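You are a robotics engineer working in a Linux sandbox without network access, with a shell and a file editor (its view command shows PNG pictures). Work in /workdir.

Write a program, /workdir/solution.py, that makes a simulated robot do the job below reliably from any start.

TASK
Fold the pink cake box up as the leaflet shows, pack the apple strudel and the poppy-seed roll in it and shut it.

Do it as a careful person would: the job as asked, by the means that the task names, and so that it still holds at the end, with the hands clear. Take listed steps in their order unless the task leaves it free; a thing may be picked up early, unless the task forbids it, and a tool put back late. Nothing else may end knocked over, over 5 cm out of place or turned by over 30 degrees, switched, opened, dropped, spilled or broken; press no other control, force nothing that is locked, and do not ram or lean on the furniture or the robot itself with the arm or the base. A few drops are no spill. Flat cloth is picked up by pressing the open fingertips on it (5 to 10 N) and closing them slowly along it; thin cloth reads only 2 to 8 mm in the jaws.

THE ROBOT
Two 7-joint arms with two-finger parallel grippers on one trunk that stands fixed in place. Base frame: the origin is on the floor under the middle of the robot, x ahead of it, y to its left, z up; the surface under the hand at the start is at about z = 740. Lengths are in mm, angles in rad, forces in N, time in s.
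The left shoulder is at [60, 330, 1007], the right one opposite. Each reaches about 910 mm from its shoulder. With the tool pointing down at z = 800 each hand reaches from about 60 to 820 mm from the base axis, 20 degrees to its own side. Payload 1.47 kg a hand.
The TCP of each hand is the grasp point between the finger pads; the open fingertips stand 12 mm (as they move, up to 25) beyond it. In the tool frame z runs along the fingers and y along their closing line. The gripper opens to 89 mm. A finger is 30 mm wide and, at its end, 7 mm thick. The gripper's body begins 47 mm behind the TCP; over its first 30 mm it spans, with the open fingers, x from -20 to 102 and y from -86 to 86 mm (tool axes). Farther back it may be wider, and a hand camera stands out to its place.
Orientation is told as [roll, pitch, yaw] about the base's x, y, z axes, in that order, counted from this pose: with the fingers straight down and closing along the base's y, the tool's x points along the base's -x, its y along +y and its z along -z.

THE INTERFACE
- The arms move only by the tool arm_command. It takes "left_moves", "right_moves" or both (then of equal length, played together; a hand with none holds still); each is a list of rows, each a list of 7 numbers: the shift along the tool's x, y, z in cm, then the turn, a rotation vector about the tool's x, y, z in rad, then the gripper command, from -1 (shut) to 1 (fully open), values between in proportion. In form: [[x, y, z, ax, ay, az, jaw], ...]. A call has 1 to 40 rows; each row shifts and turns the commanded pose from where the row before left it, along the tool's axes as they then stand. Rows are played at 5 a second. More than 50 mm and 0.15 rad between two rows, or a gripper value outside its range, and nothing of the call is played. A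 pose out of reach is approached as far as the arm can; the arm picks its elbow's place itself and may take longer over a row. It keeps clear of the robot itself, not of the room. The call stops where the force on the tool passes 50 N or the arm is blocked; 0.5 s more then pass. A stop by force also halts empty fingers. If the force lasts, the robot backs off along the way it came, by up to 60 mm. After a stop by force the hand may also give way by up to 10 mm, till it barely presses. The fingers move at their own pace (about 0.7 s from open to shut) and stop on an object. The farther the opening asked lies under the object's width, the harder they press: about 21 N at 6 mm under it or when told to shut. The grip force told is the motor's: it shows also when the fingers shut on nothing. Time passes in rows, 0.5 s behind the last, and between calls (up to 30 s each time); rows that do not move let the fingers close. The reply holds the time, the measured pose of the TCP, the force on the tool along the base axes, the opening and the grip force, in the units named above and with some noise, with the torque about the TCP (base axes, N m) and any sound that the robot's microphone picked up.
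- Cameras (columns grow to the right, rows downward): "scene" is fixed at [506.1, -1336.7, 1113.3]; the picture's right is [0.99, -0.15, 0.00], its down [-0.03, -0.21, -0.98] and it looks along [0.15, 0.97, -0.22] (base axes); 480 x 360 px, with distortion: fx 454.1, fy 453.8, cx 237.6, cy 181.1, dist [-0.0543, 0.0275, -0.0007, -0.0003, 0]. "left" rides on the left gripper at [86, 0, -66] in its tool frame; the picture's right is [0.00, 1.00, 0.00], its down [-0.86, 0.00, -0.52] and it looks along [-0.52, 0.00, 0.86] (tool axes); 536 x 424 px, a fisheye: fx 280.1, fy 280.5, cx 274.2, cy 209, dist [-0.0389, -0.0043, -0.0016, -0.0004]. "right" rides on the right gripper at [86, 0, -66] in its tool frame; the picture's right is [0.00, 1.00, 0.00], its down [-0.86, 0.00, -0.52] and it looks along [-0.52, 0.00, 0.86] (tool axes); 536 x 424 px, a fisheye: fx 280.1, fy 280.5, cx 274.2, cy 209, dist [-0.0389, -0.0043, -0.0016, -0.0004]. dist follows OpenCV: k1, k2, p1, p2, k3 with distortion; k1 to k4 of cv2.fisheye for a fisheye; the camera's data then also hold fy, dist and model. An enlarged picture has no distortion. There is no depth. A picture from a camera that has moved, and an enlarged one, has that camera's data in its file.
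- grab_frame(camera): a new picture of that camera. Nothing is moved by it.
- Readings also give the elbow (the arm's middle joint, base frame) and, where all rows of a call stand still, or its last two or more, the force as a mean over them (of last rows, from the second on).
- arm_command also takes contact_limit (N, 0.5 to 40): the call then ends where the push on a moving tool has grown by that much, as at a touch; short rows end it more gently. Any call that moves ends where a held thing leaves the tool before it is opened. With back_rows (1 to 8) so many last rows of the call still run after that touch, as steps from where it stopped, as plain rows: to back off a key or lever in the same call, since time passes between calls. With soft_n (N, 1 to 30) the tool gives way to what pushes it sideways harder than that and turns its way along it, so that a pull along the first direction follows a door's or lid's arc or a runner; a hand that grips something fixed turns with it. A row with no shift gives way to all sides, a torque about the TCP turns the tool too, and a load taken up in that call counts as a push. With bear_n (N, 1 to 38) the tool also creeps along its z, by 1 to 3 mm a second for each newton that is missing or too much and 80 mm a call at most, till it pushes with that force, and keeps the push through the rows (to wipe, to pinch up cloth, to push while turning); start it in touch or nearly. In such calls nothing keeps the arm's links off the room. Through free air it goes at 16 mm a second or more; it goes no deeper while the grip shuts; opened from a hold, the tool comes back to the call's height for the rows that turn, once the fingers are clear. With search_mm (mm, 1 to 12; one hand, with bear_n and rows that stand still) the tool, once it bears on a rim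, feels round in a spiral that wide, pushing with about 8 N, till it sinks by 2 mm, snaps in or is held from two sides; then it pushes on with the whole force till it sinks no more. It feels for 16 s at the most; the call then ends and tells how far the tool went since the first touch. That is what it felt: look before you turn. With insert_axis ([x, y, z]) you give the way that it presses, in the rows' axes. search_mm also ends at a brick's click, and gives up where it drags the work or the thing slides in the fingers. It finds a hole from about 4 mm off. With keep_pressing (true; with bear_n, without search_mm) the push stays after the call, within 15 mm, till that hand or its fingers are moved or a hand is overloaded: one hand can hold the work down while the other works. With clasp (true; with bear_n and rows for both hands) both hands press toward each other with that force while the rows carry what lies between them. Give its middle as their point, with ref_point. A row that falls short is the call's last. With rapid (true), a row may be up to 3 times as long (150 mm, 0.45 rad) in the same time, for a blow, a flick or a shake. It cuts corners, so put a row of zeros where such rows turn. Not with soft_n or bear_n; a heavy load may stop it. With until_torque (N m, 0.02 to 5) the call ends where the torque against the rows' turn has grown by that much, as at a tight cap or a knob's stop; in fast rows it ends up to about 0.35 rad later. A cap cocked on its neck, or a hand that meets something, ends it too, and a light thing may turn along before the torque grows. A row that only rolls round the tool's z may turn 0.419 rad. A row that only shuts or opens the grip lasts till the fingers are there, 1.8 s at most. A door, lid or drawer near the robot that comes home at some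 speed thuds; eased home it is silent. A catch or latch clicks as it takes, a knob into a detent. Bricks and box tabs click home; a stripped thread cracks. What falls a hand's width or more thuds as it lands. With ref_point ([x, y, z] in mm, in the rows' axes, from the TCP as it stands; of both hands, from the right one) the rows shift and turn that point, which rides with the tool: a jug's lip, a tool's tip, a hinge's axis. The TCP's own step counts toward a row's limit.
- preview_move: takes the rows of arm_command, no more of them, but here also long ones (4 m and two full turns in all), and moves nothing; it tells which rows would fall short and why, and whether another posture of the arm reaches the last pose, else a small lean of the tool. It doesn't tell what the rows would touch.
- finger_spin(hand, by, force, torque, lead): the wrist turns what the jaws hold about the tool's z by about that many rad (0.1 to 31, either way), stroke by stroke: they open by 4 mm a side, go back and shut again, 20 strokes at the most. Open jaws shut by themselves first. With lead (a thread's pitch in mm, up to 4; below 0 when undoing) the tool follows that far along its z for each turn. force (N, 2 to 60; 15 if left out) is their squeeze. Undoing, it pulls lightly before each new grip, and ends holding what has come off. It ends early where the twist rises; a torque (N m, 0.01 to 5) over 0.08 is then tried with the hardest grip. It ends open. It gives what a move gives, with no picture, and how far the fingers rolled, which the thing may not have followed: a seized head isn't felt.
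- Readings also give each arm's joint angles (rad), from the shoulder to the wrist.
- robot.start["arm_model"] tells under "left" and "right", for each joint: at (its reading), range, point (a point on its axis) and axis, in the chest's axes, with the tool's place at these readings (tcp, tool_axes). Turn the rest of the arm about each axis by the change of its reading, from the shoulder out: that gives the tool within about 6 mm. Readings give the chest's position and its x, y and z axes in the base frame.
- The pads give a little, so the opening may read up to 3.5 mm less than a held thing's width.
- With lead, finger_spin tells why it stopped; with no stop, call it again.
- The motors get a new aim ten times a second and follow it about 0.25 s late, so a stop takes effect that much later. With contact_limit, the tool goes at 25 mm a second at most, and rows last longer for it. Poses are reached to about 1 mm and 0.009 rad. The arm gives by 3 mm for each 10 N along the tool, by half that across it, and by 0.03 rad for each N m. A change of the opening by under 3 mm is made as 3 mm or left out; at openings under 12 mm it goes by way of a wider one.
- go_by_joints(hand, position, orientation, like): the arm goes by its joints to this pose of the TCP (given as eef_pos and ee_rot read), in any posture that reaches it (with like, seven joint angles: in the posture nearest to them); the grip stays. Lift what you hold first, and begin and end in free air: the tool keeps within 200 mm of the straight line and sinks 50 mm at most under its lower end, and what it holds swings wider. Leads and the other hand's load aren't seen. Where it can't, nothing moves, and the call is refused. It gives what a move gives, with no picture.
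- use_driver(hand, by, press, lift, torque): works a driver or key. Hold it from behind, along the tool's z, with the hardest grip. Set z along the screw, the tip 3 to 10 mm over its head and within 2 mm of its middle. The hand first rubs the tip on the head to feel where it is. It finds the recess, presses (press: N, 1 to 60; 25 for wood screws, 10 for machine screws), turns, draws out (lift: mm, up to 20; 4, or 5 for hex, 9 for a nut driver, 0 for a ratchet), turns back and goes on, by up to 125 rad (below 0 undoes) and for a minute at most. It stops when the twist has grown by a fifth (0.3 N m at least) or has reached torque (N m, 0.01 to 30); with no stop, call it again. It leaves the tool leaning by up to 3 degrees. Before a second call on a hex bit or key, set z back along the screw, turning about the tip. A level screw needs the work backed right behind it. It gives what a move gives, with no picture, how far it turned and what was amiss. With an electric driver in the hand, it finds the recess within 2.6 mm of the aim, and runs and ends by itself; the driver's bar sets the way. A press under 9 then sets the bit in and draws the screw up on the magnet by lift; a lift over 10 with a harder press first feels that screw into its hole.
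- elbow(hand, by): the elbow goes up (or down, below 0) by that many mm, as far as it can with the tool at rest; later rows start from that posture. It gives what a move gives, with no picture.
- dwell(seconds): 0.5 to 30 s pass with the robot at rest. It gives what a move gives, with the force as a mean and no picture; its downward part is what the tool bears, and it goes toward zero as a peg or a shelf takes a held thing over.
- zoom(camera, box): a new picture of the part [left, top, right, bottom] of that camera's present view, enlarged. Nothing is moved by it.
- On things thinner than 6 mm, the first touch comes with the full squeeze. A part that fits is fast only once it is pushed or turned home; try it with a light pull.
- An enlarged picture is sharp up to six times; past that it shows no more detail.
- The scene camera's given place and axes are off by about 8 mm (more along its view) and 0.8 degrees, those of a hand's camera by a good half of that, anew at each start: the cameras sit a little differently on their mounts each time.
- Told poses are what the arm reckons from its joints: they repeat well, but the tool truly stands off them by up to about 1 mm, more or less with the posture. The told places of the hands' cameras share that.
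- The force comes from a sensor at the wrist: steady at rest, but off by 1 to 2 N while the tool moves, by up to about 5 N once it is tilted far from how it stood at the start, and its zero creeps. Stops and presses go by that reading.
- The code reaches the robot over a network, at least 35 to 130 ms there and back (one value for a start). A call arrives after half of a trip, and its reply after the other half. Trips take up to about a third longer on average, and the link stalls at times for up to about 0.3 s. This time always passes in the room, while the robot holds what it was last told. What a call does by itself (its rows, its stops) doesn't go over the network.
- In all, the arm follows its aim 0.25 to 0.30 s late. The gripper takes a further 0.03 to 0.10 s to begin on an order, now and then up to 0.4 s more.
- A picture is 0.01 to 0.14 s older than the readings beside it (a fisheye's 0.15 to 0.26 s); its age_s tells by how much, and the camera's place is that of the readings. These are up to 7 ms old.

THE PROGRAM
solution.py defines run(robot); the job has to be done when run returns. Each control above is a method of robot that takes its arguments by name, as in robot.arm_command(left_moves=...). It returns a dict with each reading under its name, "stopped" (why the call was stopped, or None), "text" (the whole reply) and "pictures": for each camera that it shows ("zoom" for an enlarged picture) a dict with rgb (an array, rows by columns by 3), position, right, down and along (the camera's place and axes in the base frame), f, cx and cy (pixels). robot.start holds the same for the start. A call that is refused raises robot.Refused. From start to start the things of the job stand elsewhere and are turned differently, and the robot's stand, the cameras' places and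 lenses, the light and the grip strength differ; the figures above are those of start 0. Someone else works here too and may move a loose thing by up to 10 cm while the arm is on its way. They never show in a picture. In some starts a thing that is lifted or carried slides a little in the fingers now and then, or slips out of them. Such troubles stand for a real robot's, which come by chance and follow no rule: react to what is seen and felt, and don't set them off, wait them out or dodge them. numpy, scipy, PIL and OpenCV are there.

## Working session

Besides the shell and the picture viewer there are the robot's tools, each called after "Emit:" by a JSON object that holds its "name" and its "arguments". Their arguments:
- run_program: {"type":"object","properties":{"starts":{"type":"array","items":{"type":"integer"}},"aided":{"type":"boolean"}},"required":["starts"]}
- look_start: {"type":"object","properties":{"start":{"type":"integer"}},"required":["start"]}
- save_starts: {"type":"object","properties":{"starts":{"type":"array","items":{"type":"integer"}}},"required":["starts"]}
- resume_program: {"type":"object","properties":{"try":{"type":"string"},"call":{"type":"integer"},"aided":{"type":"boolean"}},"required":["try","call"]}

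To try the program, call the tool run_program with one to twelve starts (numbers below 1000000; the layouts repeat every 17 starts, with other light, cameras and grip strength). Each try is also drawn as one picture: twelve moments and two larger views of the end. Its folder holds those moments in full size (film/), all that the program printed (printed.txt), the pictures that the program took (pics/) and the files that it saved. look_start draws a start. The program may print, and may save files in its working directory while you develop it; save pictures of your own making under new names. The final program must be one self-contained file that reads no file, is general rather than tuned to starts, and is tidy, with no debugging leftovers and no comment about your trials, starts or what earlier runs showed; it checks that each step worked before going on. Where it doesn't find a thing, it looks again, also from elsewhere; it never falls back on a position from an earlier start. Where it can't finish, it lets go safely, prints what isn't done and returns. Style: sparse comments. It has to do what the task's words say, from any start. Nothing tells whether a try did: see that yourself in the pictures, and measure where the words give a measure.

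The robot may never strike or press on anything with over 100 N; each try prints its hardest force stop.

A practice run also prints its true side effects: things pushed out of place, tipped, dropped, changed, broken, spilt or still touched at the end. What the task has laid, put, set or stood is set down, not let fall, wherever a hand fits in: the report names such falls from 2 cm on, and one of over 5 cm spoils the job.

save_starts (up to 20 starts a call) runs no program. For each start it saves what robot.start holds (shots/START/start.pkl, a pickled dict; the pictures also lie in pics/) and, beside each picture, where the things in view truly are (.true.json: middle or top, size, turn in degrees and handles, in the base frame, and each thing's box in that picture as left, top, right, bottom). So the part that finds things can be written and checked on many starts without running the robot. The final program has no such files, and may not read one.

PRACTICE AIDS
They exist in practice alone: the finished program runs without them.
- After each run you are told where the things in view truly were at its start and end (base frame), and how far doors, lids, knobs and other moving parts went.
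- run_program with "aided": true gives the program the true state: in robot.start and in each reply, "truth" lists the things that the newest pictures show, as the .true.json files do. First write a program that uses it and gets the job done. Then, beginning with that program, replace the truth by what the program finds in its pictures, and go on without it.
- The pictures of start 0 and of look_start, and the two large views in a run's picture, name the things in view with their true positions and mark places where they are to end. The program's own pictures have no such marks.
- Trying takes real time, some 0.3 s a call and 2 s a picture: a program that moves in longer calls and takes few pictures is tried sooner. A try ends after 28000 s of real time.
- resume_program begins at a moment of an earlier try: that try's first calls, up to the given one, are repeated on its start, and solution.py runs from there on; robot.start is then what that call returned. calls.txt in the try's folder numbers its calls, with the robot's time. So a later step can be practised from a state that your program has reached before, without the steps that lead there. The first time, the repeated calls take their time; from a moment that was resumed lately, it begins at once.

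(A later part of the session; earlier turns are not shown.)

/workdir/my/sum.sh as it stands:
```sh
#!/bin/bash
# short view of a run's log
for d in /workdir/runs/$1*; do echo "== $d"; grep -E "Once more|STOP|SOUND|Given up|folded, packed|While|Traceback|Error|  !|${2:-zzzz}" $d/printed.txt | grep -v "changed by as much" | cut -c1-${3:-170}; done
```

Emit:
{"name": "run_program", "arguments": {"starts": [4,1,3,5], "aided": true}}

```text
start 4: the program ran to its end; ended at 1008 s after 568 calls; force stops 0; side effects: none; picture: runs/072_start4/film.png
truly, at the start (base frame, mm): pink cake box middle [573.0, -182.0, 741.0], turned 139.0 degrees; apple strudel middle [565.0, 192.0, 769.0], turned -145.0 degrees; pink cake box inside top [572.0, -183.0, 743.0], turned 139.0 degrees; poppy-seed roll middle [496.0, 143.0, 769.0], turned -145.0 degrees; cooling board middle [530.0, 167.0, 747.0], turned -145.0 degrees; pink cake box right back ear middle [407.0, -198.0, 741.0], turned to 0.0 degrees (shut 90.0, open 0.0); pink cake box right side middle [485.0, -107.0, 741.0], turned to 0.0 degrees (shut 90.0, open 0.0); pink cake box back wall middle [494.0, -274.0, 741.0], turned to -0.0 degrees (shut 90.0, open 0.0); pink cake box right lid wing middle [337.0, -294.0, 741.0], turned to 0.0 degrees (shut 90.0, open 0.0); pink cake box right front ear middle [565.0, -14.0, 741.0], turned to -0.0 degrees (shut 90.0, open 0.0); pink cake box lid middle [419.0, -361.0, 741.0], turned to 0.0 degrees (shut 90.0, open 0.0); pink cake box front wall middle [652.0, -90.0, 741.0], turned to -0.0 degrees (shut 90.0, open 0.0); pink cake box left back ear middle [582.0, -348.0, 741.0], turned to 0.0 degrees (shut 90.0, open 0.0); pink cake box left side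 middle [661.0, -257.0, 741.0], turned to 0.0 degrees (shut 90.0, open 0.0); pink cake box wall top middle [670.0, -70.0, 741.0], turned to -0.0 degrees (shut 90.0, open 0.0); pink cake box inner wall middle [687.0, -49.0, 741.0], turned to 0.0 degrees (shut 90.0, open 0.0)
truly, at the end (base frame, mm): pink cake box middle [542.0, -129.0, 741.0], turned -180.0 degrees; apple strudel middle [542.0, -97.0, 758.0], turned -91.0 degrees; pink cake box inside top [542.0, -131.0, 743.0], turned -180.0 degrees; poppy-seed roll middle [542.0, -172.0, 758.0], turned -91.0 degrees; cooling board middle [530.0, 167.0, 747.0], turned -145.0 degrees; pink cake box right back ear middle [477.0, -223.0, 765.0], turned to 89.4 degrees (shut 90.0, open 0.0); pink cake box back wall middle [542.0, -227.0, 766.0], turned to 87.4 degrees (shut 90.0, open 0.0)
truly, parts that move: pink cake box right back ear turns from 90 (shut) to 0 (open) degrees: 0 at the start, -63.4 to 167.9 on the way, 89.4 at the end; pink cake box right side turns from 90 (shut) to 0 (open) degrees: 0 at the start, 0 to 156.2 on the way, 90.3 at the end; pink cake box back wall turns from 90 (shut) to 0 (open) degrees: -0 at the start, -0.2 to 90.5 on the way, 87.4 at the end; pink cake box right lid wing turns from 90 (shut) to 0 (open) degrees: 0 at the start, 0 to 155.8 on the way, 88.7 at the end; pink cake box right front ear turns from 90 (shut) to 0 (open) degrees: -0 at the start, -63.5 to 164.8 on the way, 89.6 at the end; pink cake box lid turns from 90 (shut) to 0 (open) degrees: 0 at the start, -0.2 to 92.8 on the way, 92.8 at the end; pink cake box front wall turns from 90 (shut) to 0 (open) degrees: -0 at the start, -0 to 90.8 on the way, 89.4 at the end; pink cake box left back ear turns from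 90 (shut) to 0 (open) degrees: 0 at the start, -76.5 to 163.1 on the way, 89.4 at the end

    v55 poppy share=0.89 doubt=1.3 err=[-0.2 -0.9  0. ] -1
    v56 pink  share=0.98 doubt=1.2 err=[-1.3  2.9 -0.7] inner wall=90/86 near back ear=81/86 far back ear=81/87
    v57 apple share=0.88 doubt=1.3 err=[-3.2  1.4  0. ] 0
    v57 apple share=0.58 doubt=1.8 err=[ -4.9   5.  -14. ] 1
    v58 apple share=0.81 doubt=1.1 err=[-1.7  0.3  0. ] -0
   grip 46.7 2.4 [0.5 0.4 2.6]
    v59 apple share=0.80 doubt=1.0 err=[1.1 1.1 1. ] -0
    v59 pink  share=0.80 doubt=1.3 err=[-2.5 -0.8 -0.9]
  STOP stopped in row 11 (left hand): the force on the tool changed by as much as was asked; the commanded pose now lies on the row's line, as far along as the tool got
901 down p=[-1.2 32.2 31.2] e=[-0.1  0.5 -0.4] F=[ 0.2  0.5 -1.2] w=46.7  |542 -129 0
    v60 pink  share=0.99 doubt=1.1 err=[-0.8  2.8 -0.6] inner wall=90/86 near back ear=81/86 far back ear=81/87
    v61 apple share=0.79 doubt=1.5 err=[-6.3 -0.9  0. ] -0
    v62 pink  share=1.00 doubt=1.2 err=[-1.5  2.7 -0.6] inner wall=90/86 near back ear=81/86 far back ear=81/87
    v63 pink  share=0.84 doubt=0.6 err=[-5.  -2.3 -0.5]
945 lid up p=[   0.  -165.7   80.2] e=[ 0.   0.  -0.1] F=[-0.3 -0.2  0.7] w=0.0 lid=38 bwall=42 |542 -129 0
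949 wall up p=[  0.3 -80.6  95.7] e=[ 0.3 -0.1  0.9] F=[-0.8 -0.2  1.9] w=0.0 lid=55 Lbear=90 bwall=90 Rbear=90 |542 -129 0
950 lid down p=[  0.2 -72.8  89.8] e=[0.2 0.1 0.2] F=[-0.8 -1.3  1.7] w=0.0 lid=65 |542 -128 0
956 forked p=[ -0.2  87.1 122.4] e=[-0.2  0.2 -0.1] F=[0.2 0.3 1.1] w=35.7 lid=71 |542 -129 0
959 backed p=[  -0.3 -122.4   57.4] e=[-0.3  0.8  0.3] F=[-0.1 -0.   0.6] w=0.0  |542 -129 0
962 bent p=[  0.4  73.2 111.7] e=[0.4 1.  0. ] F=[1.  2.4 1.8] w=36.1 lidflap=100 lid=77 bwall=86 |542 -129 0
963 tucked p=[-0.2 80.2 85.7] e=[-0.2  0.7 -0.4] F=[0.2 1.8 1.6] w=36.1 lidflap=102 lid=84 |542 -129 0
965 free p=[-0.1 95.5 83.7] e=[-0.1 -0.2 -0.3] F=[-0.   0.6  0.9] w=35.7 lidflap=92 lid=87 bwall=89 |542 -129 0
988 pressed p=[-0.6 97.1 64.4] e=[ 0.2 -0.6  1.7] F=[0.8 0.1 3.8] w=36.1 lidflap=87 lid=93 |542 -129 0
989 released p=[ 0.6 94.5 85.4] e=[ 0.6 -0.   0.1] F=[0.4 0.8 0.8] w=35.7 bwall=87 |542 -129 0
990 unbacked p=[  -0.5 -137.7   57.5] e=[-0.5  0.5  0.4] F=[-0.1  0.5  0.3] w=0.0  |542 -129 0
    v64 pink  share=0.98 doubt=1.5 err=[-2.  -0.2 -0.7] inner wall=90/86 flap=82/87 near back ear=80/89 far back ear=81/89
    v65 pink  share=0.94 doubt=1.1 err=[ 0.7  1.8 -0.9] inner wall=90/86 lid=88/93 near back ear=80/89 far back ear=81/89
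The box is folded, packed and shut.

start 1: the program ran to its end; ended at 784 s after 416 calls; force stops 0; side effects: none; picture: runs/072_start1/film.png
truly, at the start (base frame, mm): pink cake box middle [656.0, -212.0, 741.0], turned -173.0 degrees; apple strudel middle [693.0, 117.0, 769.0], turned 153.0 degrees; pink cake box inside top [656.0, -214.0, 743.0], turned -173.0 degrees; poppy-seed roll middle [619.0, 155.0, 769.0], turned 153.0 degrees; cooling board middle [656.0, 136.0, 747.0], turned 153.0 degrees; pink cake box right front ear middle [527.0, -104.0, 741.0], turned to -0.0 degrees (shut 90.0, open 0.0); pink cake box inner wall middle [636.0, -38.0, 741.0], turned to 0.0 degrees (shut 90.0, open 0.0); pink cake box right lid wing middle [578.0, -462.0, 741.0], turned to 0.0 degrees (shut 90.0, open 0.0); pink cake box wall top middle [639.0, -65.0, 741.0], turned to -0.0 degrees (shut 90.0, open 0.0); pink cake box front wall middle [642.0, -92.0, 741.0], turned to -0.0 degrees (shut 90.0, open 0.0)
truly, at the end (base frame, mm): pink cake box middle [517.0, -127.0, 741.0], turned -179.0 degrees; apple strudel middle [515.0, -95.0, 758.0], turned 91.0 degrees; pink cake box inside top [517.0, -128.0, 743.0], turned -179.0 degrees; poppy-seed roll middle [516.0, -170.0, 758.0], turned 91.0 degrees; pink cake box right back ear middle [455.0, -221.0, 765.0], turned to 89.4 degrees (shut 90.0, open 0.0); pink cake box back wall middle [519.0, -224.0, 766.0], turned to 87.4 degrees (shut 90.0, open 0.0)
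truly, parts that move: pink cake box right front ear turns from 90 (shut) to 0 (open) degrees: -0 at the start, -65.6 to 163.1 on the way, 89.6 at the end; pink cake box inner wall turns from 90 (shut) to 0 (open) degrees: 0 at the start, 0 to 108.8 on the way, 86.7 at the end; pink cake box right lid wing turns from 90 (shut) to 0 (open) degrees: 0 at the start, -0.1 to 155.5 on the way, 90 at the end; pink cake box wall top turns from 90 (shut) to 0 (open) degrees: -0 at the start, -0 to 97.6 on the way, 92.5 at the end; pink cake box front wall turns from 90 (shut) to 0 (open) degrees: -0 at the start, -0 to 90.7 on the way, 89.4 at the end; pink cake box right back ear turns from 90 (shut) to 0 (open) degrees: 0 at the start, -65.6 to 164.7 on the way, 89.4 at the end; pink cake box lid flap turns from 90 (shut) to 0 (open) degrees: 0 at the start, 0 to 134.9 on the way, 86.4 at the end; pink cake box lid turns from 90 (shut) to 0 (open) degrees: 0 at the start, -0.4 to 93.3 on the way, 93.3 at the end
 lid=29 walltop=92 bwall=32 |517 -126 1
    v38 pink  share=1.00 doubt=1.1 err=[-0.8  1.2  0. ] far back ear=84/88
    v39 poppy share=0.84 doubt=1.4 err=[ 0.3 -1.1  0. ] 0
    v40 pink  share=0.99 doubt=1.1 err=[-0.9  1.4  0.1] far back ear=84/88
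    v41 apple share=0.74 doubt=1.6 err=[ -6.4 -13.    0. ] 0
    v41 apple share=0.64 doubt=1.9 err=[ -8.2 -16.9 -14. ] -0
    v42 apple share=0.74 doubt=1.2 err=[ 0.6 -1.7  0. ] 0
   grip 46.9 2.3 [ 0.2 -0.2  1.7]
    v43 apple share=0.76 doubt=0.9 err=[ 1.2 -0.2  1. ] 0
    v43 pink  share=0.95 doubt=0.6 err=[-3.  -1.6  0.1]
  STOP stopped in row 11 (left hand): the force on the tool changed by as much as was asked; the commanded pose now lies on the row's line, as far along as the tool got
676 down p=[ 0.3 32.4 31.7] e=[0.2 0.6 0.1] F=[-0.3  0.1 -1.8] w=46.9  |517 -126 1
    v44 pink  share=1.00 doubt=1.1 err=[-1.   1.3  0.1] far back ear=84/88
    v45 apple share=0.85 doubt=1.5 err=[-5.3 -1.1  0. ] -0
    v46 pink  share=1.00 doubt=1.1 err=[-1.1  1.5  0.1] far back ear=84/88
    v47 pink  share=0.92 doubt=0.7 err=[-2.7 -1.7  0. ]
721 lid up p=[   0.  -165.3   80.3] e=[ 0.   0.4 -0. ] F=[-0.6 -1.1 -0.5] w=0.0 Rbear=87 lid=36 bwall=43 |517 -126 1
725 wall up p=[  0.  -80.7  94.9] e=[ 0.  -0.3  0.1] F=[-0.5 -1.2  0.3] w=0.0 Rbear=90 lid=55 bwall=90 Lbear=90 |517 -126 1
726 lid down p=[ -0.4 -73.   90.1] e=[-0.4 -0.1  0.5] F=[-0.4 -1.3  1.5] w=0.0 lid=65 |517 -125 1
732 forked p=[ -0.3  87.  123.2] e=[-0.3  0.   0.7] F=[-0.3  0.1  0.5] w=35.7 lid=71 |517 -125 1
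735 backed p=[  -0.1 -123.    57. ] e=[-0.1  0.2 -0.1] F=[-0.4 -0.1 -0.3] w=0.0  |517 -125 1
738 bent p=[  0.2  72.7 111.9] e=[0.2 0.5 0.2] F=[-0.4  2.2  0.8] w=36.0 lidflap=98 lid=76 bwall=86 |517 -126 1
739 tucked p=[ 0.3 79.7 86.2] e=[0.3 0.2 0.1] F=[0.1 1.4 0.4] w=36.0 lidflap=101 lid=84 |517 -127 1
741 free p=[ 0.2 96.4 84. ] e=[ 0.2  0.7 -0. ] F=[-0.3  0.6  0.4] w=35.7 lidflap=92 lid=87 bwall=89 |517 -127 1
764 pressed p=[-0.5 97.3 64.2] e=[ 0.3 -0.4  1.4] F=[-0.7  0.   2.8] w=36.0 lidflap=87 lid=93 |517 -127 1
766 released p=[-0.4 94.2 85.6] e=[-0.4 -0.3  0.3] F=[-0.1  0.3 -0.2] w=35.7 bwall=87 |517 -127 1
766 unbacked p=[   0.1 -138.    57.2] e=[0.1 0.2 0.1] F=[-0.2 -0.3 -0.1] w=0.0  |517 -127 1
    v48 pink  share=1.01 doubt=1.6 err=[-0.6 -0.   0.1] lid=89/93 flap=79/86 near back ear=81/89 far back ear=84/89
    v49 pink  share=1.00 doubt=1.0 err=[-0.6  1.6 -0.1] lid=89/93 near back ear=81/89 far back ear=84/89
The box is folded, packed and shut.

start 3: the program ran to its end; ended at 421 s after 241 calls; force stops 1, the hardest at 50 N; side effects: cake box front is still touched; cake box inner is still touched; picture: runs/072_start3/film.png
truly, at the start (base frame, mm): pink cake box middle [570.0, -228.0, 741.0], turned 152.0 degrees; apple strudel middle [696.0, 137.0, 769.0], turned -106.0 degrees; pink cake box inside top [569.0, -229.0, 743.0], turned 152.0 degrees; poppy-seed roll middle [672.0, 57.0, 769.0], turned -106.0 degrees; cooling board middle [684.0, 97.0, 747.0], turned -106.0 degrees; pink cake box right front ear middle [525.0, -66.0, 741.0], turned to -0.0 degrees (shut 90.0, open 0.0); pink cake box right back ear middle [412.0, -280.0, 741.0], turned to 0.0 degrees (shut 90.0, open 0.0); pink cake box right side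 middle [468.0, -174.0, 741.0], turned to 0.0 degrees (shut 90.0, open 0.0); pink cake box inner wall middle [652.0, -73.0, 741.0], turned to 0.0 degrees (shut 90.0, open 0.0); pink cake box back wall middle [514.0, -335.0, 741.0], turned to -0.0 degrees (shut 90.0, open 0.0); pink cake box right lid wing middle [365.0, -390.0, 741.0], turned to 0.0 degrees (shut 90.0, open 0.0); pink cake box wall top middle [639.0, -97.0, 741.0], turned to -0.0 degrees (shut 90.0, open 0.0); pink cake box front wall middle [627.0, -121.0, 741.0], turned to -0.0 degrees (shut 90.0, open 0.0); pink cake box lid middle [460.0, -437.0, 741.0], turned to -0.0 degrees (shut 90.0, open 0.0); pink cake box left back ear middle [616.0, -388.0, 741.0], turned to 0.0 degrees (shut 90.0, open 0.0); pink cake box left side middle [673.0, -282.0, 741.0], turned to 0.0 degrees (shut 90.0, open 0.0)
truly, at the end (base frame, mm): pink cake box middle [383.0, 308.0, 971.0], turned -177.0 degrees; apple strudel middle [696.0, 137.0, 769.0], turned -106.0 degrees; pink cake box inside top [383.0, 306.0, 972.0], turned -177.0 degrees; poppy-seed roll middle [672.0, 57.0, 769.0], turned -106.0 degrees; pink cake box inner wall middle [398.0, 374.0, 1028.0], turned to 85.7 degrees (shut 90.0, open 0.0); pink cake box wall top middle [403.0, 391.0, 1045.0], turned to 48.8 degrees (shut 90.0, open 0.0); pink cake box front wall middle [394.0, 397.0, 1021.0], turned to 82.7 degrees (shut 90.0, open 0.0); pink cake box left front ear middle [453.0, 395.0, 1000.0], turned to 89.3 degrees (shut 90.0, open 0.0); pink cake box right front ear middle [335.0, 388.0, 1038.0], turned to 89.3 degrees (shut 90.0, open 0.0); pink cake box left side middle [477.0, 307.0, 965.0], turned to 90.5 degrees (shut 90.0, open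 0.0); pink cake box right side middle [304.0, 297.0, 1022.0], turned to 90.6 degrees (shut 90.0, open 0.0); pink cake box left back ear middle [448.0, 213.0, 946.0], turned to 82.9 degrees (shut 90.0, open 0.0); pink cake box right back ear middle [325.0, 207.0, 986.0], turned to 84.1 degrees (shut 90.0, open 0.0); pink cake box back wall middle [379.0, 192.0, 939.0], turned to 4.8 degrees (shut 90.0, open 0.0); pink cake box lid middle [377.0, 79.0, 914.0], turned to -1.2 degrees (shut 90.0, open 0.0); pink cake box left lid wing middle [477.0, 82.0, 880.0], turned to 0.2 degrees (shut 90.0, open 0.0)
truly, parts that move: pink cake box right front ear turns from 90 (shut) to 0 (open) degrees: -0 at the start, -67.9 to 163.2 on the way, 89.3 at the end; pink cake box right back ear turns from 90 (shut) to 0 (open) degrees: 0 at the start, -67.8 to 165.8 on the way, 84.1 at the end; pink cake box right side turns from 90 (shut) to 0 (open) degrees: 0 at the start, -0.2 to 157.6 on the way, 90.6 at the end; pink cake box inner wall turns from 90 (shut) to 0 (open) degrees: 0 at the start, 0 to 96.3 on the way, 85.7 at the end; pink cake box back wall turns from 90 (shut) to 0 (open) degrees: -0 at the start, -0.1 to 24.4 on the way, 4.8 at the end; pink cake box right lid wing turns from 90 (shut) to 0 (open) degrees: 0 at the start, 0 to 0 on the way, 0 at the end; pink cake box wall top turns from 90 (shut) to 0 (open) degrees: -0 at the start, -0 to 98 on the way, 48.8 at the end; pink cake box front wall turns from 90 (shut) to 0 (open) degrees: -0 at the start, -0 to 91 on the way, 82.7 at the end
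90 far front ear=84/89 far back ear=79/83
    v30 pink  share=0.00 doubt=183.3 err=[ 393.9 -335.    24.5] front wall=96/82 wall top=96/42 inner wall=96/91 back wall=0/5 near side=84/91 far side=84/90 far front ear=84/89 far back ear=79/83
    v31 pink  share=0.00 doubt=183.3 err=[ 357.9 -313.3   27.5] front wall=96/82 wall top=96/43 inner wall=96/90 back wall=0/5 near side=84/91 far side=84/90 far front ear=84/89 far back ear=79/83
    v32 pink  share=0.10 doubt=8.3 err=[ -45.6 -219.   -40. ] front wall=24/82 wall top=24/44 inner wall=24/90 back wall=0/5 near side=84/91 far side=84/90 far front ear=84/89 far back ear=79/83
Once more: the box was not found
    v33 pink  share=0.00 doubt=183.3 err=[ 131.9 -538.3   -4.5] front wall=102/82 wall top=102/45 inner wall=102/89 back wall=0/5 near side=84/91 far side=84/90 far front ear=84/89 far back ear=79/83
    v33 pink  share=0.00 doubt=183.3 err=[ 388.6 -342.9   20.9] front wall=96/82 wall top=96/45 inner wall=96/89 back wall=0/5 near side=84/91 far side=84/90 far front ear=84/89 far back ear=79/83
    v34 pink  share=0.00 doubt=183.3 err=[ 357.9 -312.3   27.5] front wall=96/82 wall top=96/46 inner wall=96/88 back wall=0/5 near side=84/91 far side=84/90 far front ear=84/89 far back ear=79/83
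    v35 pink  share=0.08 doubt=7.7 err=[ 19.  -88.8 -28.8] front wall=54/83 wall top=54/47 inner wall=54/88 back wall=0/5 near side=84/91 far side=84/90 far front ear=84/89 far back ear=79/83
Once more: the box was not found
    v36 pink  share=0.00 doubt=183.3 err=[ 131.9 -538.3   -4.5] front wall=102/83 wall top=102/48 inner wall=102/86 back wall=0/5 near side=84/91 far side=84/90 far front ear=84/89 far back ear=79/83
    v36 pink  share=0.00 doubt=183.3 err=[ 388.  -342.6   21.7] front wall=96/83 wall top=96/48 inner wall=96/86 back wall=0/5 near side=84/91 far side=84/90 far front ear=84/89 far back ear=79/83
    v37 pink  share=0.00 doubt=183.3 err=[ 357.9 -312.3   27.5] front wall=96/83 wall top=96/48 inner wall=96/86 back wall=0/5 near side=84/91 far side=84/90 far front ear=84/89 far back ear=79/83
    v38 pink  share=0.10 doubt=16.9 err=[ -83.7 -328.1  -21.8] front wall=18/83 wall top=18/49 inner wall=18/86 back wall=0/5 near side=84/91 far side=84/90 far front ear=84/89 far back ear=79/83
Once more: the box was not found
Given up, as the front wall does not stay folded. Not done: folding the sides, the ears and the front wall; folding the wings, the flap and the back wall; packing the pastries; shutting the lid

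start 5: the program ran to its end; ended at 845 s after 447 calls; force stops 0; side effects: none; picture: runs/072_start5/film.png
truly, at the start (base frame, mm): pink cake box middle [564.0, -291.0, 741.0], turned -153.0 degrees; apple strudel middle [613.0, 208.0, 769.0], turned -17.0 degrees; pink cake box inside top [565.0, -292.0, 743.0], turned -153.0 degrees; poppy-seed roll middle [693.0, 184.0, 769.0], turned -17.0 degrees; pink cake box right front ear middle [406.0, -235.0, 741.0], turned to -0.0 degrees (shut 90.0, open 0.0); pink cake box right side middle [461.0, -344.0, 741.0], turned to 0.0 degrees (shut 90.0, open 0.0); pink cake box front wall middle [509.0, -183.0, 741.0], turned to -0.0 degrees (shut 90.0, open 0.0); pink cake box wall top middle [497.0, -159.0, 741.0], turned to -0.0 degrees (shut 90.0, open 0.0); pink cake box inner wall middle [484.0, -135.0, 741.0], turned to 0.0 degrees (shut 90.0, open 0.0); cooling board middle [653.0, 196.0, 747.0], turned -17.0 degrees; pink cake box right back ear middle [516.0, -451.0, 741.0], turned to 0.0 degrees (shut 90.0, open 0.0); pink cake box left front ear middle [611.0, -129.0, 741.0], turned to -0.0 degrees (shut 90.0, open 0.0); pink cake box left side middle [667.0, -238.0, 741.0], turned to 0.0 degrees (shut 90.0, open 0.0); pink cake box back wall middle [619.0, -398.0, 741.0], turned to -0.0 degrees (shut 90.0, open 0.0)
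truly, at the end (base frame, mm): pink cake box middle [504.0, -121.0, 741.0], turned -178.0 degrees; apple strudel middle [507.0, -165.0, 758.0], turned -88.0 degrees; pink cake box inside top [504.0, -122.0, 743.0], turned -178.0 degrees; poppy-seed roll middle [502.0, -90.0, 758.0], turned -88.0 degrees; pink cake box right back ear middle [443.0, -216.0, 765.0], turned to 89.4 degrees (shut 90.0, open 0.0); cooling board middle [653.0, 196.0, 747.0], turned -17.0 degrees; pink cake box back wall middle [508.0, -218.0, 766.0], turned to 87.4 degrees (shut 90.0, open 0.0)
truly, parts that move: pink cake box right front ear turns from 90 (shut) to 0 (open) degrees: -0 at the start, -68.8 to 165.5 on the way, 89.6 at the end; pink cake box right side turns from 90 (shut) to 0 (open) degrees: 0 at the start, -1.5 to 157.8 on the way, 90 at the end; pink cake box front wall turns from 90 (shut) to 0 (open) degrees: -0 at the start, -0.1 to 90.8 on the way, 89.4 at the end; pink cake box wall top turns from 90 (shut) to 0 (open) degrees: -0 at the start, -0 to 97.8 on the way, 93.1 at the end; pink cake box inner wall turns from 90 (shut) to 0 (open) degrees: 0 at the start, 0 to 109.6 on the way, 86 at the end; pink cake box right back ear turns from 90 (shut) to 0 (open) degrees: 0 at the start, -68.7 to 165.1 on the way, 89.4 at the end; pink cake box left front ear turns from 90 (shut) to 0 (open) degrees: -0 at the start, -76.2 to 161.3 on the way, 89.6 at the end; pink cake box left side turns from 90 (shut) to 0 (open) degrees: 0 at the start, 0 to 160.2 on the way, 90.1 at the end
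 |504 -120 2
    v41 pink  share=0.99 doubt=1.1 err=[ 0.2 -0.2  0.2] inner wall=90/86 far back ear=81/85
    v42 apple share=0.85 doubt=1.4 err=[-2.1 -0.2  0. ] -0
    v43 pink  share=0.99 doubt=1.1 err=[ 0.1 -0.1  0.2] inner wall=90/86 far back ear=81/85
    v44 poppy share=0.83 doubt=1.5 err=[2.1 2.6 0. ] -1
    v44 poppy share=0.47 doubt=1.9 err=[  3.   1. -14.] -1
    v45 poppy share=0.68 doubt=1.1 err=[1.5 0.5 0. ] -1
   grip 46.8 2.6 [ 0.8 -0.1  2.1]
    v46 poppy share=0.57 doubt=2.4 err=[-0.1 -2.1  0. ] -0
    v46 pink  share=0.82 doubt=0.8 err=[ 0.1 -1.7 -0.2]
  STOP stopped in row 11 (left hand): the force on the tool changed by as much as was asked; the commanded pose now lies on the row's line, as far along as the tool got
735 down p=[ 0.3 31.7 31.2] e=[-0.3 -0.1 -0.4] F=[ 0.2 -0.2 -1.6] w=46.8  |504 -120 2
    v47 pink  share=0.99 doubt=1.1 err=[ 0.3 -0.2  0.2] inner wall=90/86 far back ear=81/85
    v48 poppy share=0.86 doubt=1.4 err=[-3.2 -0.6  0. ] -1
    v49 pink  share=0.97 doubt=1.1 err=[ 0.1 -0.1  0.2] inner wall=90/86 far back ear=81/85
    v50 pink  share=0.90 doubt=0.7 err=[-0.3 -2.2 -0.6]
783 lid up p=[   0.4 -165.    80.8] e=[0.4 0.7 0.5] F=[ 1.5 -1.9 -0.2] w=0.0 bwall=43 lid=36 |504 -121 2
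786 wall up p=[  0.2 -79.8  95.9] e=[0.2 0.6 1.1] F=[ 1.3 -2.2  0.6] w=0.0 Rbear=90 bwall=90 lid=55 Lbear=90 |504 -121 2
788 lid down p=[  0.2 -72.3  90.7] e=[0.2 0.5 1.1] F=[ 0.5 -2.5  1.2] w=0.0 lid=66 |504 -121 2
793 forked p=[  0.1  86.6 123. ] e=[ 0.1 -0.3  0.5] F=[0.2 0.1 0.3] w=35.6 lid=71 |504 -121 2
797 backed p=[  -0.4 -122.5   57.8] e=[-0.4  0.7  0.7] F=[ 0.9 -0.8 -0.4] w=0.0  |504 -121 2
799 bent p=[  0.3  72.6 112. ] e=[0.3 0.4 0.3] F=[0.2 1.9 1.1] w=35.9 bwall=86 lid=76 lidflap=102 |504 -121 2
801 tucked p=[ 0.3 79.9 86.2] e=[0.3 0.4 0.1] F=[0.3 1.8 0.7] w=35.9 lid=84 lidflap=105 |504 -121 2
803 free p=[-0.2 95.5 84.4] e=[-0.2 -0.3  0.4] F=[-0.4 -0.1  0.3] w=35.6 bwall=90 lid=86 lidflap=92 |504 -121 2
825 pressed p=[-0.1 97.2 64.6] e=[ 0.6 -0.5  1.8] F=[-0.3 -0.1  3.1] w=35.9 lid=93 lidflap=87 |504 -121 2
827 released p=[ 0.6 94.6 85. ] e=[ 0.6  0.1 -0.3] F=[ 0.1 -0.1 -0.4] w=35.6 bwall=87 |504 -121 2
828 unbacked p=[   0.5 -137.4   57.8] e=[0.5 0.7 0.7] F=[ 0.9 -0.8 -0.5] w=0.0  |504 -121 2
    v51 pink  share=0.99 doubt=1.5 err=[ 0.6 -1.5  0.3] flap=78/86 near back ear=81/89 far back ear=81/89
    v52 pink  share=0.96 doubt=1.1 err=[1.1 0.9 0.2] lid=89/93 near back ear=81/89 far back ear=81/89
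The box is folded, packed and shut.
```

```bash
cd /workdir; my/sum.sh 072 'catch|pried|down p|pinched|seated|open p|front up' 200 | grep -v "^[6-9][0-9][0-9] down"
```

```text
== /workdir/runs/072_start1
142 catch p=[-141.9   22.9   26.6] e=[-7.7  0.5 -3.1] F=[-10.8   0.1  -0.1] w=0.0 4.2  |522 -216 0
143 catch p=[-140.3   22.1   26.5] e=[-11.    0.1  -3.4] F=[-16.2  -0.    0.4] w=0.0 -1.2  |523 -216 0
146 pried p=[-115.3   21.9   67.3] e=[-4.7 -0.4  1.1] F=[-11.1  -3.7   9.1] w=0.0 6.9 Rside=60 |523 -216 0
184 catch p=[139.7  23.7  27.5] e=[ 9.7 -1.5  6.8] F=[14.7  0.4  0.8] w=0.0 0.3  |523 -216 1
186 pried p=[115.1  23.3  67.8] e=[ 9.8 -2.  11.6] F=[ 9.4 -1.2  9.4] w=0.0 3.6 Lside=60 |523 -216 1
315 catch p=[  6.1 199.5  28. ] e=[ 2.7 10.  -0.1] F=[-0.3 11.3  4.5] w=0.0 0.7  |523 -216 1
318 pried p=[  5.8 174.   70.9] e=[2.8 6.2 2.3] F=[1.1 7.5 5. ] w=0.0 4.5 innerwall=19 walltop=40 |523 -217 1
324 front up p=[  5.9  67.3 103.9] e=[0.5 0.2 1.5] F=[0.9 0.8 2.4] w=0.0 Rfear=94 innerwall=14 fwall=91 Lfear=93 |523 -217 1
327 open p=[ 5.4 82.9 88. ] e=[-0.5 -1.8  2.4] F=[-0.1 -0.5  3.1] w=43.9 Rfear=98 walltop=61 Rside=84 Lfear=97 |523 -217 1
332 down p=[ 5.2 91.3 38.4] e=[-3.5 -6.6 -2.5] F=[ 0.5 -9.1 -5.2] w=15.0 Rfear=90 innerwall=99 walltop=73 fwall=89 Rside=90 Lside=90 Lfear=90 |524 -214 0
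  SOUND heard: click, click
335 pinched p=[ 7.2 93.1 30.9] e=[ 5.5 -5.6 23.3] F=[-4.   5.6 29.9] w=9.5 walltop=81 |524 -215 0
339 seated p=[ 6.2 89.2 77.3] e=[ 3.8 -7.5 23.7] F=[-3.   1.8 28.6] w=0.0 innerwall=85 walltop=94 |524 -215 0
409 catch p=[-127.7 -201.1   27.5] e=[-15.3  -2.9   0.1] F=[-15.    1.1   2.7] w=0.0 0.0  |518 -127 1
411 pried p=[-111.7 -201.1   58.3] e=[-13.7  -3.6   4.2] F=[-14.2   3.3   7.5] w=0.0 4.3 Rlidwing=50 |518 -127 1
451 catch p=[ 126.4 -201.5   27.9] e=[9.6 0.2 6.8] F=[15.6  0.2 -0.7] w=0.0 -0.6  |518 -127 1
454 pried p=[ 106.7 -201.6   60.3] e=[ 9.7 -1.7 11. ] F=[11.2 -0.4  8.1] w=0.0 2.2 Llidwing=58 |518 -127 1
495 catch p=[ -18.4 -369.6   27.9] e=[ 0.1 -9.9  4.6] F=[ -0.4 -12.2   4.4] w=0.0 2.8  |518 -127 1
496 catch p=[ -18.3 -368.8   27.8] e=[  0.2 -13.3   4.5] F=[  0.6 -16.7   1.6] w=0.0 -1.7  |518 -127 1
499 pried p=[ -17.9 -347.    61.5] e=[ 2.2 -8.7  9.1] F=[ -2.8 -10.4  12.5] w=0.0 4.8 lidflap=62 |518 -127 1
538 catch p=[  -0.8 -344.6   25.2] e=[ -0.2 -11.1   3.7] F=[ -0.5 -16.    4.1] w=0.0 -6.0 lidflap=95 |517 -127 1
539 catch p=[  -0.7 -344.6   25.1] e=[ 0.3 -7.   3.4] F=[  0.4 -11.4   2.5] w=0.0 -1.4  |517 -126 1
540 catch p=[  -0.7 -344.6   25.1] e=[ 0.3 -6.   3.4] F=[ -0.1 -10.2   2.7] w=0.0 -0.2  |517 -126 1
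543 pried p=[  -3.2 -245.5  180.7] e=[-0.8  0.4 -0.4] F=[-0.4 -0.3  0. ] w=0.0 8.0 lidflap=78 lid=56 |517 -126 1
726 lid down p=[ -0.4 -73.   90.1] e=[-0.4 -0.1  0.5] F=[-0.4 -1.3  1.5] w=0.0 lid=65 |517 -125 1
The box is folded, packed and shut.
== /workdir/runs/072_start3
159 catch p=[-141.6   22.6   26.8] e=[-7.3  0.  -2.9] F=[-10.7   1.5  -0.1] w=0.0 4.3  |516 -230 -2
160 catch p=[-140.1   22.2   26.6] e=[-10.8  -0.1  -3.3] F=[-17.6   0.8   3.5] w=0.0 -2.6  |516 -230 -2
161 catch p=[-140.4   22.1   26.6] e=[-9.3 -0.2 -3.3] F=[-15.1   0.7   2.6] w=0.0 -0.1  |516 -231 -2
164 pried p=[-117.    21.8   66.9] e=[-4.7 -0.7  0.7] F=[-11.1  -2.    8.5] w=0.0 5.8 Rside=58 |517 -231 -2
203 catch p=[138.6  23.1  27.5] e=[ 8.7 -2.2  6.7] F=[13.4 -0.6  2.7] w=0.0 1.6  |516 -231 -1
206 pried p=[114.1  23.   67.3] e=[ 9.  -2.4 10.9] F=[11.2 -1.5  9.4] w=0.0 5.2 Lside=59 |516 -231 -1
334 catch p=[  6.7 199.9  27.3] e=[ 3.4 10.6 -0.6] F=[ 1.5 11.7  3.5] w=0.0 0.2  |516 -230 -1
336 pried p=[  6.  173.8  70.9] e=[3.1 6.1 2.5] F=[2.2 7.4 4.8] w=0.0 4.7 innerwall=18 walltop=42 |516 -231 -1
342 front up p=[  5.2  67.  103. ] e=[-0.1  0.2  0.6] F=[0.3 3.2 1.6] w=0.0 Rfear=94 innerwall=13 walltop=40 fwall=91 Lfear=94 |516 -231 -1
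345 open p=[ 5.9 82.  88.6] e=[ 0.  -2.6  3.1] F=[ 0.7 -0.7  3.7] w=43.9 Rfear=96 innerwall=15 walltop=62 Lfear=96 |516 -231 -1
  STOP stopped in row 6 (left hand): the held thing left the tool; the commanded pose is now the measured one
352 down p=[ 8.7 95.3 42.7] e=[-0.1 -2.6  1.7] F=[ 0.5 -3.9  0.3] w=19.6 Rfear=90 innerwall=82 walltop=84 bwall=2 fwall=89 Rside=90 Lside=90 Lfear=90 |516 -222 -2 z=744.0 tilt=1
354 pinched p=[ 8.6 93.3 38. ] e=[ 7.3 -5.2 30.9] F=[-3.7  6.8 36.5] w=19.6 innerwall=87 walltop=79 bwall=0 |516 -225 -2
  STOP stopped in row 2 (left hand): the force on the tool passed its limit at 50 N (the readings are from after the stop); the commanded pose is now the measured one
Once more: stopped in row 2 (left hand): the force on the tool passed its limit at 50 N (the readings are from after the stop); the commanded pose is now the measured one
Once more: the box was not found
Once more: the box was not found
Once more: the box was not found
Once more: the box was not found
Once more: the box was not found
Given up, as the front wall does not stay folded. Not done: folding the sides, the ears and the front wall; folding the wings, the flap and the back wall; packing the pastries; shutting the lid
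== /workdir/runs/072_start4
213 catch p=[-141.4   22.7   27. ] e=[-7.2  0.4 -2.7] F=[-10.4   1.1   1.8] w=0.0 4.6  |540 -201 -2
214 catch p=[-139.4   22.1   27. ] e=[-10.5   0.2  -3. ] F=[-15.7   0.3   3.8] w=0.0 -0.7  |541 -201 -1
216 pried p=[-116.1   21.6   66.2] e=[-5.9 -0.5  0.2] F=[-10.8  -1.6   7.1] w=0.0 7.6 Rside=57 |542 -201 -1
257 catch p=[139.   22.4  27.1] e=[ 9.1 -3.1  6.5] F=[16.  -0.1 -0.1] w=0.0 -1.0 Lside=2 |541 -201 -1
260 pried p=[114.2  22.2  66.8] e=[ 9.1 -3.2 10.9] F=[10.4 -1.8  9.1] w=0.0 5.7 Lside=62 |541 -201 -1
389 catch p=[  6.3 199.   28.4] e=[ 2.9 10.   0.6] F=[ 0.8 11.6  4.4] w=0.0 0.4  |541 -201 -1
392 pried p=[  6.2 174.1  70.4] e=[3.2 6.7 2.2] F=[1.7 7.7 5.3] w=0.0 5.1 innerwall=21 walltop=37 |541 -202 -1
397 front up p=[  5.1  66.5 103.9] e=[-0.3  0.2  1.5] F=[0.9 1.3 3. ] w=0.0 Rfear=94 innerwall=16 fwall=91 Lfear=94 |541 -202 -1
400 open p=[ 5.3 82.6 89.1] e=[-0.6 -1.7  3.6] F=[ 0.6 -0.7  3.8] w=44.5 Rfear=97 Rside=83 innerwall=18 walltop=59 Lfear=96 |541 -202 -1
  STOP stopped in row 6 (left hand): the held thing left the tool; the commanded pose is now the measured one
407 down p=[ 9.2 96.6 41.2] e=[ 0.6 -1.2  0.2] F=[-0.1 -3.7 -0.5] w=16.7 Rfear=90 bwall=2 Rside=90 innerwall=96 walltop=74 fwall=89 Lside=90 Lfear=90 |543 -192 -2 z=745.0 tilt=2
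  SOUND heard: click, click
410 pinched p=[ 8.7 94.3 31.3] e=[ 7.7 -3.7 24. ] F=[-3.   5.4 30.2] w=9.5 bwall=0 innerwall=100 walltop=81 |543 -198 -1
414 seated p=[ 7.9 89.1 76.1] e=[ 6.  -6.9 22.8] F=[ 1.2 -1.1 25.2] w=0.0 innerwall=84 walltop=95 |543 -197 -1
480 catch p=[-127.7 -200.2   28.7] e=[-15.4  -4.7   1.7] F=[-15.4   2.    7.3] w=0.0 -0.4  |540 -129 0
483 pried p=[-113.  -199.3   57.1] e=[-14.9  -4.1   3.2] F=[-15.5   3.7   8.5] w=0.0 4.0 Rlidwing=46 |541 -128 0
521 catch p=[ 125.8 -202.3   27.2] e=[ 8.8 -0.5  6.2] F=[15.9  0.1  0.5] w=0.0 -0.9 Llidwing=2 |541 -129 0
524 pried p=[ 105.3 -202.5   59.3] e=[ 8.3 -2.4 10.4] F=[10.9 -1.1  8.4] w=0.0 5.3 Llidwing=60 |541 -129 0
566 catch p=[ -18.9 -369.8   26.7] e=[ -0.4 -10.2   3.2] F=[ -0.5 -13.    2.3] w=0.0 2.0  |542 -129 0
567 catch p=[ -18.7 -369.1   26.8] e=[ -0.2 -13.2   3.2] F=[  0.1 -17.9   1. ] w=0.0 -2.9  |542 -129 0
568 catch p=[ -18.6 -369.3   26.8] e=[ -0.1 -11.3   3.2] F=[  0.  -14.5   1.5] w=0.0 0.5  |542 -129 0
571 pried p=[ -18.4 -349.1   59.6] e=[ 1.8 -8.2  7.1] F=[ -1.5 -10.2   9.6] w=0.0 5.6 lidflap=59 |542 -129 0
610 catch p=[  -2.1 -344.6   24.2] e=[ -0.4 -11.5   2.6] F=[  0.2 -15.7   2.8] w=0.0 -5.7 lidflap=95 |542 -129 0
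611 catch p=[  -2.  -344.7   24.2] e=[ 0.2 -7.7  2.5] F=[ -0.6 -11.5   3.4] w=0.0 -1.5  |542 -129 0
612 catch p=[  -2.  -344.7   24.2] e=[ 0.2 -6.7  2.5] F=[-0.4 -9.7  2.1] w=0.0 0.3  |542 -129 0
614 pried p=[  -2.4 -247.9  185.1] e=[ 0.7 -2.3  4.1] F=[-0.7 -4.2  6.3] w=0.0 2.3 lidflap=80 lid=61 walltop=93 |542 -129 0
Once more: the poppy-seed roll has moved
Once more: the poppy-seed roll has moved
Once more: the poppy-seed roll has moved
950 lid down p=[  0.2 -72.8  89.8] e=[0.2 0.1 0.2] F=[-0.8 -1.3  1.7] w=0.0 lid=65 |542 -128 0
The box is folded, packed and shut.
== /workdir/runs/072_start5
181 catch p=[-142.1   22.8   26.7] e=[-7.8  0.5 -3. ] F=[-11.    2.3   0.2] w=0.0 4.0  |504 -201 3
182 catch p=[-140.9   22.3   25.8] e=[-11.4   0.2  -4.1] F=[-15.9   1.    1.6] w=0.0 -0.9 Rside=-2 |504 -201 3
185 pried p=[-115.4   22.1   67.8] e=[-4.6 -0.4  1.6] F=[-11.8  -1.2  10.6] w=0.0 6.1 Rside=61 |505 -201 3
223 catch p=[138.9  23.4  27.6] e=[ 9.  -1.8  6.8] F=[13.7 -0.5  2.5] w=0.0 1.3  |505 -201 4
226 pried p=[114.7  23.2  67.2] e=[ 9.4 -2.1 10.7] F=[11.4 -1.9  9. ] w=0.0 4.8 Lside=59 |505 -201 3
356 catch p=[  6.3 199.6  28.5] e=[2.9 9.3 0.1] F=[ 0.5 11.6  5.1] w=0.0 0.4  |505 -201 3
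358 pried p=[  5.6 173.7  71.3] e=[2.5 5.4 2.3] F=[0.6 8.7 7. ] w=0.0 4.2 walltop=39 innerwall=20 |505 -201 4
364 front up p=[  5.9  68.2 103.5] e=[0.2 0.8 1. ] F=[1.1 0.9 2.5] w=0.0 Rfear=91 fwall=89 walltop=41 innerwall=16 Lfear=91 |505 -201 4
367 open p=[ 5.4 83.  88.1] e=[-0.7 -2.   2.4] F=[ 1.  -0.6  3.7] w=43.9 Rfear=96 walltop=62 Lfear=96 |505 -201 4
373 down p=[ 5.1 92.9 37.1] e=[-3.5 -5.  -3.6] F=[ 0.5 -9.1 -5.7] w=13.5 Rside=90 Rfear=90 walltop=71 innerwall=104 Lfear=90 Lside=90 |505 -198 4 z=743.0 tilt=1
  SOUND heard: click, click
376 pinched p=[ 6.3 94.7 31.7] e=[ 3.8 -4.5 22.8] F=[-5.   6.8 32.2] w=9.1 walltop=80 innerwall=100 |505 -198 3
380 seated p=[ 7.4 88.7 76.1] e=[ 4.2 -8.5 21.5] F=[ 0.6 -2.5 24.8] w=0.0 walltop=95 innerwall=84 |505 -198 3
462 catch p=[-129.3 -203.7   25.7] e=[-16.9  -3.7  -1.7] F=[-16.4   3.2   3.3] w=0.0 -1.4  |504 -120 2
465 pried p=[-109.7 -203.2   59.9] e=[-11.6  -4.    5.8] F=[-12.5   3.4   9.8] w=0.0 4.5 Rlidwing=59 |506 -120 2
506 catch p=[ 125.5 -201.3   27.8] e=[8.6 0.3 6.6] F=[15.5 -0.6  1.5] w=0.0 -0.5  |505 -121 2
509 pried p=[ 106.1 -201.5   59.8] e=[ 9.  -1.7 10.3] F=[13.  -1.9  9.2] w=0.0 3.6 Llidwing=57 |505 -121 2
548 catch p=[ -18.4 -368.6   27.8] e=[ 0.2 -8.6  4.6] F=[ -0.7 -12.9   6.6] w=0.0 2.1  |506 -121 2
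549 catch p=[ -18.5 -367.6   27.9] e=[  0.1 -11.4   4.6] F=[  0.4 -16.8   5.4] w=0.0 -1.8  |506 -121 2
552 pried p=[ -18.5 -347.8   60.5] e=[ 1.7 -8.8  8. ] F=[ -0.4 -12.5  12. ] w=0.0 5.6 lidflap=59 |505 -121 2
593 catch p=[   0.2 -342.6   25.2] e=[ 0.4 -9.   3.7] F=[ -0.9 -12.9   5. ] w=0.0 -2.9 lidflap=95 |504 -120 2
594 catch p=[   0.2 -342.6   25.2] e=[ 0.8 -7.   3.5] F=[  0.2 -10.3   4.6] w=0.0 -0.3  |504 -120 2
597 pried p=[  -0.8 -246.8  186.1] e=[ 1.5 -4.   5. ] F=[ 1.7 -5.3  7. ] w=0.0 1.6 lid=61 lidflap=78 |504 -120 2
788 lid down p=[  0.2 -72.3  90.7] e=[0.2 0.5 1.1] F=[ 0.5 -2.5  1.2] w=0.0 lid=66 |504 -121 2
The box is folded, packed and shut.
```

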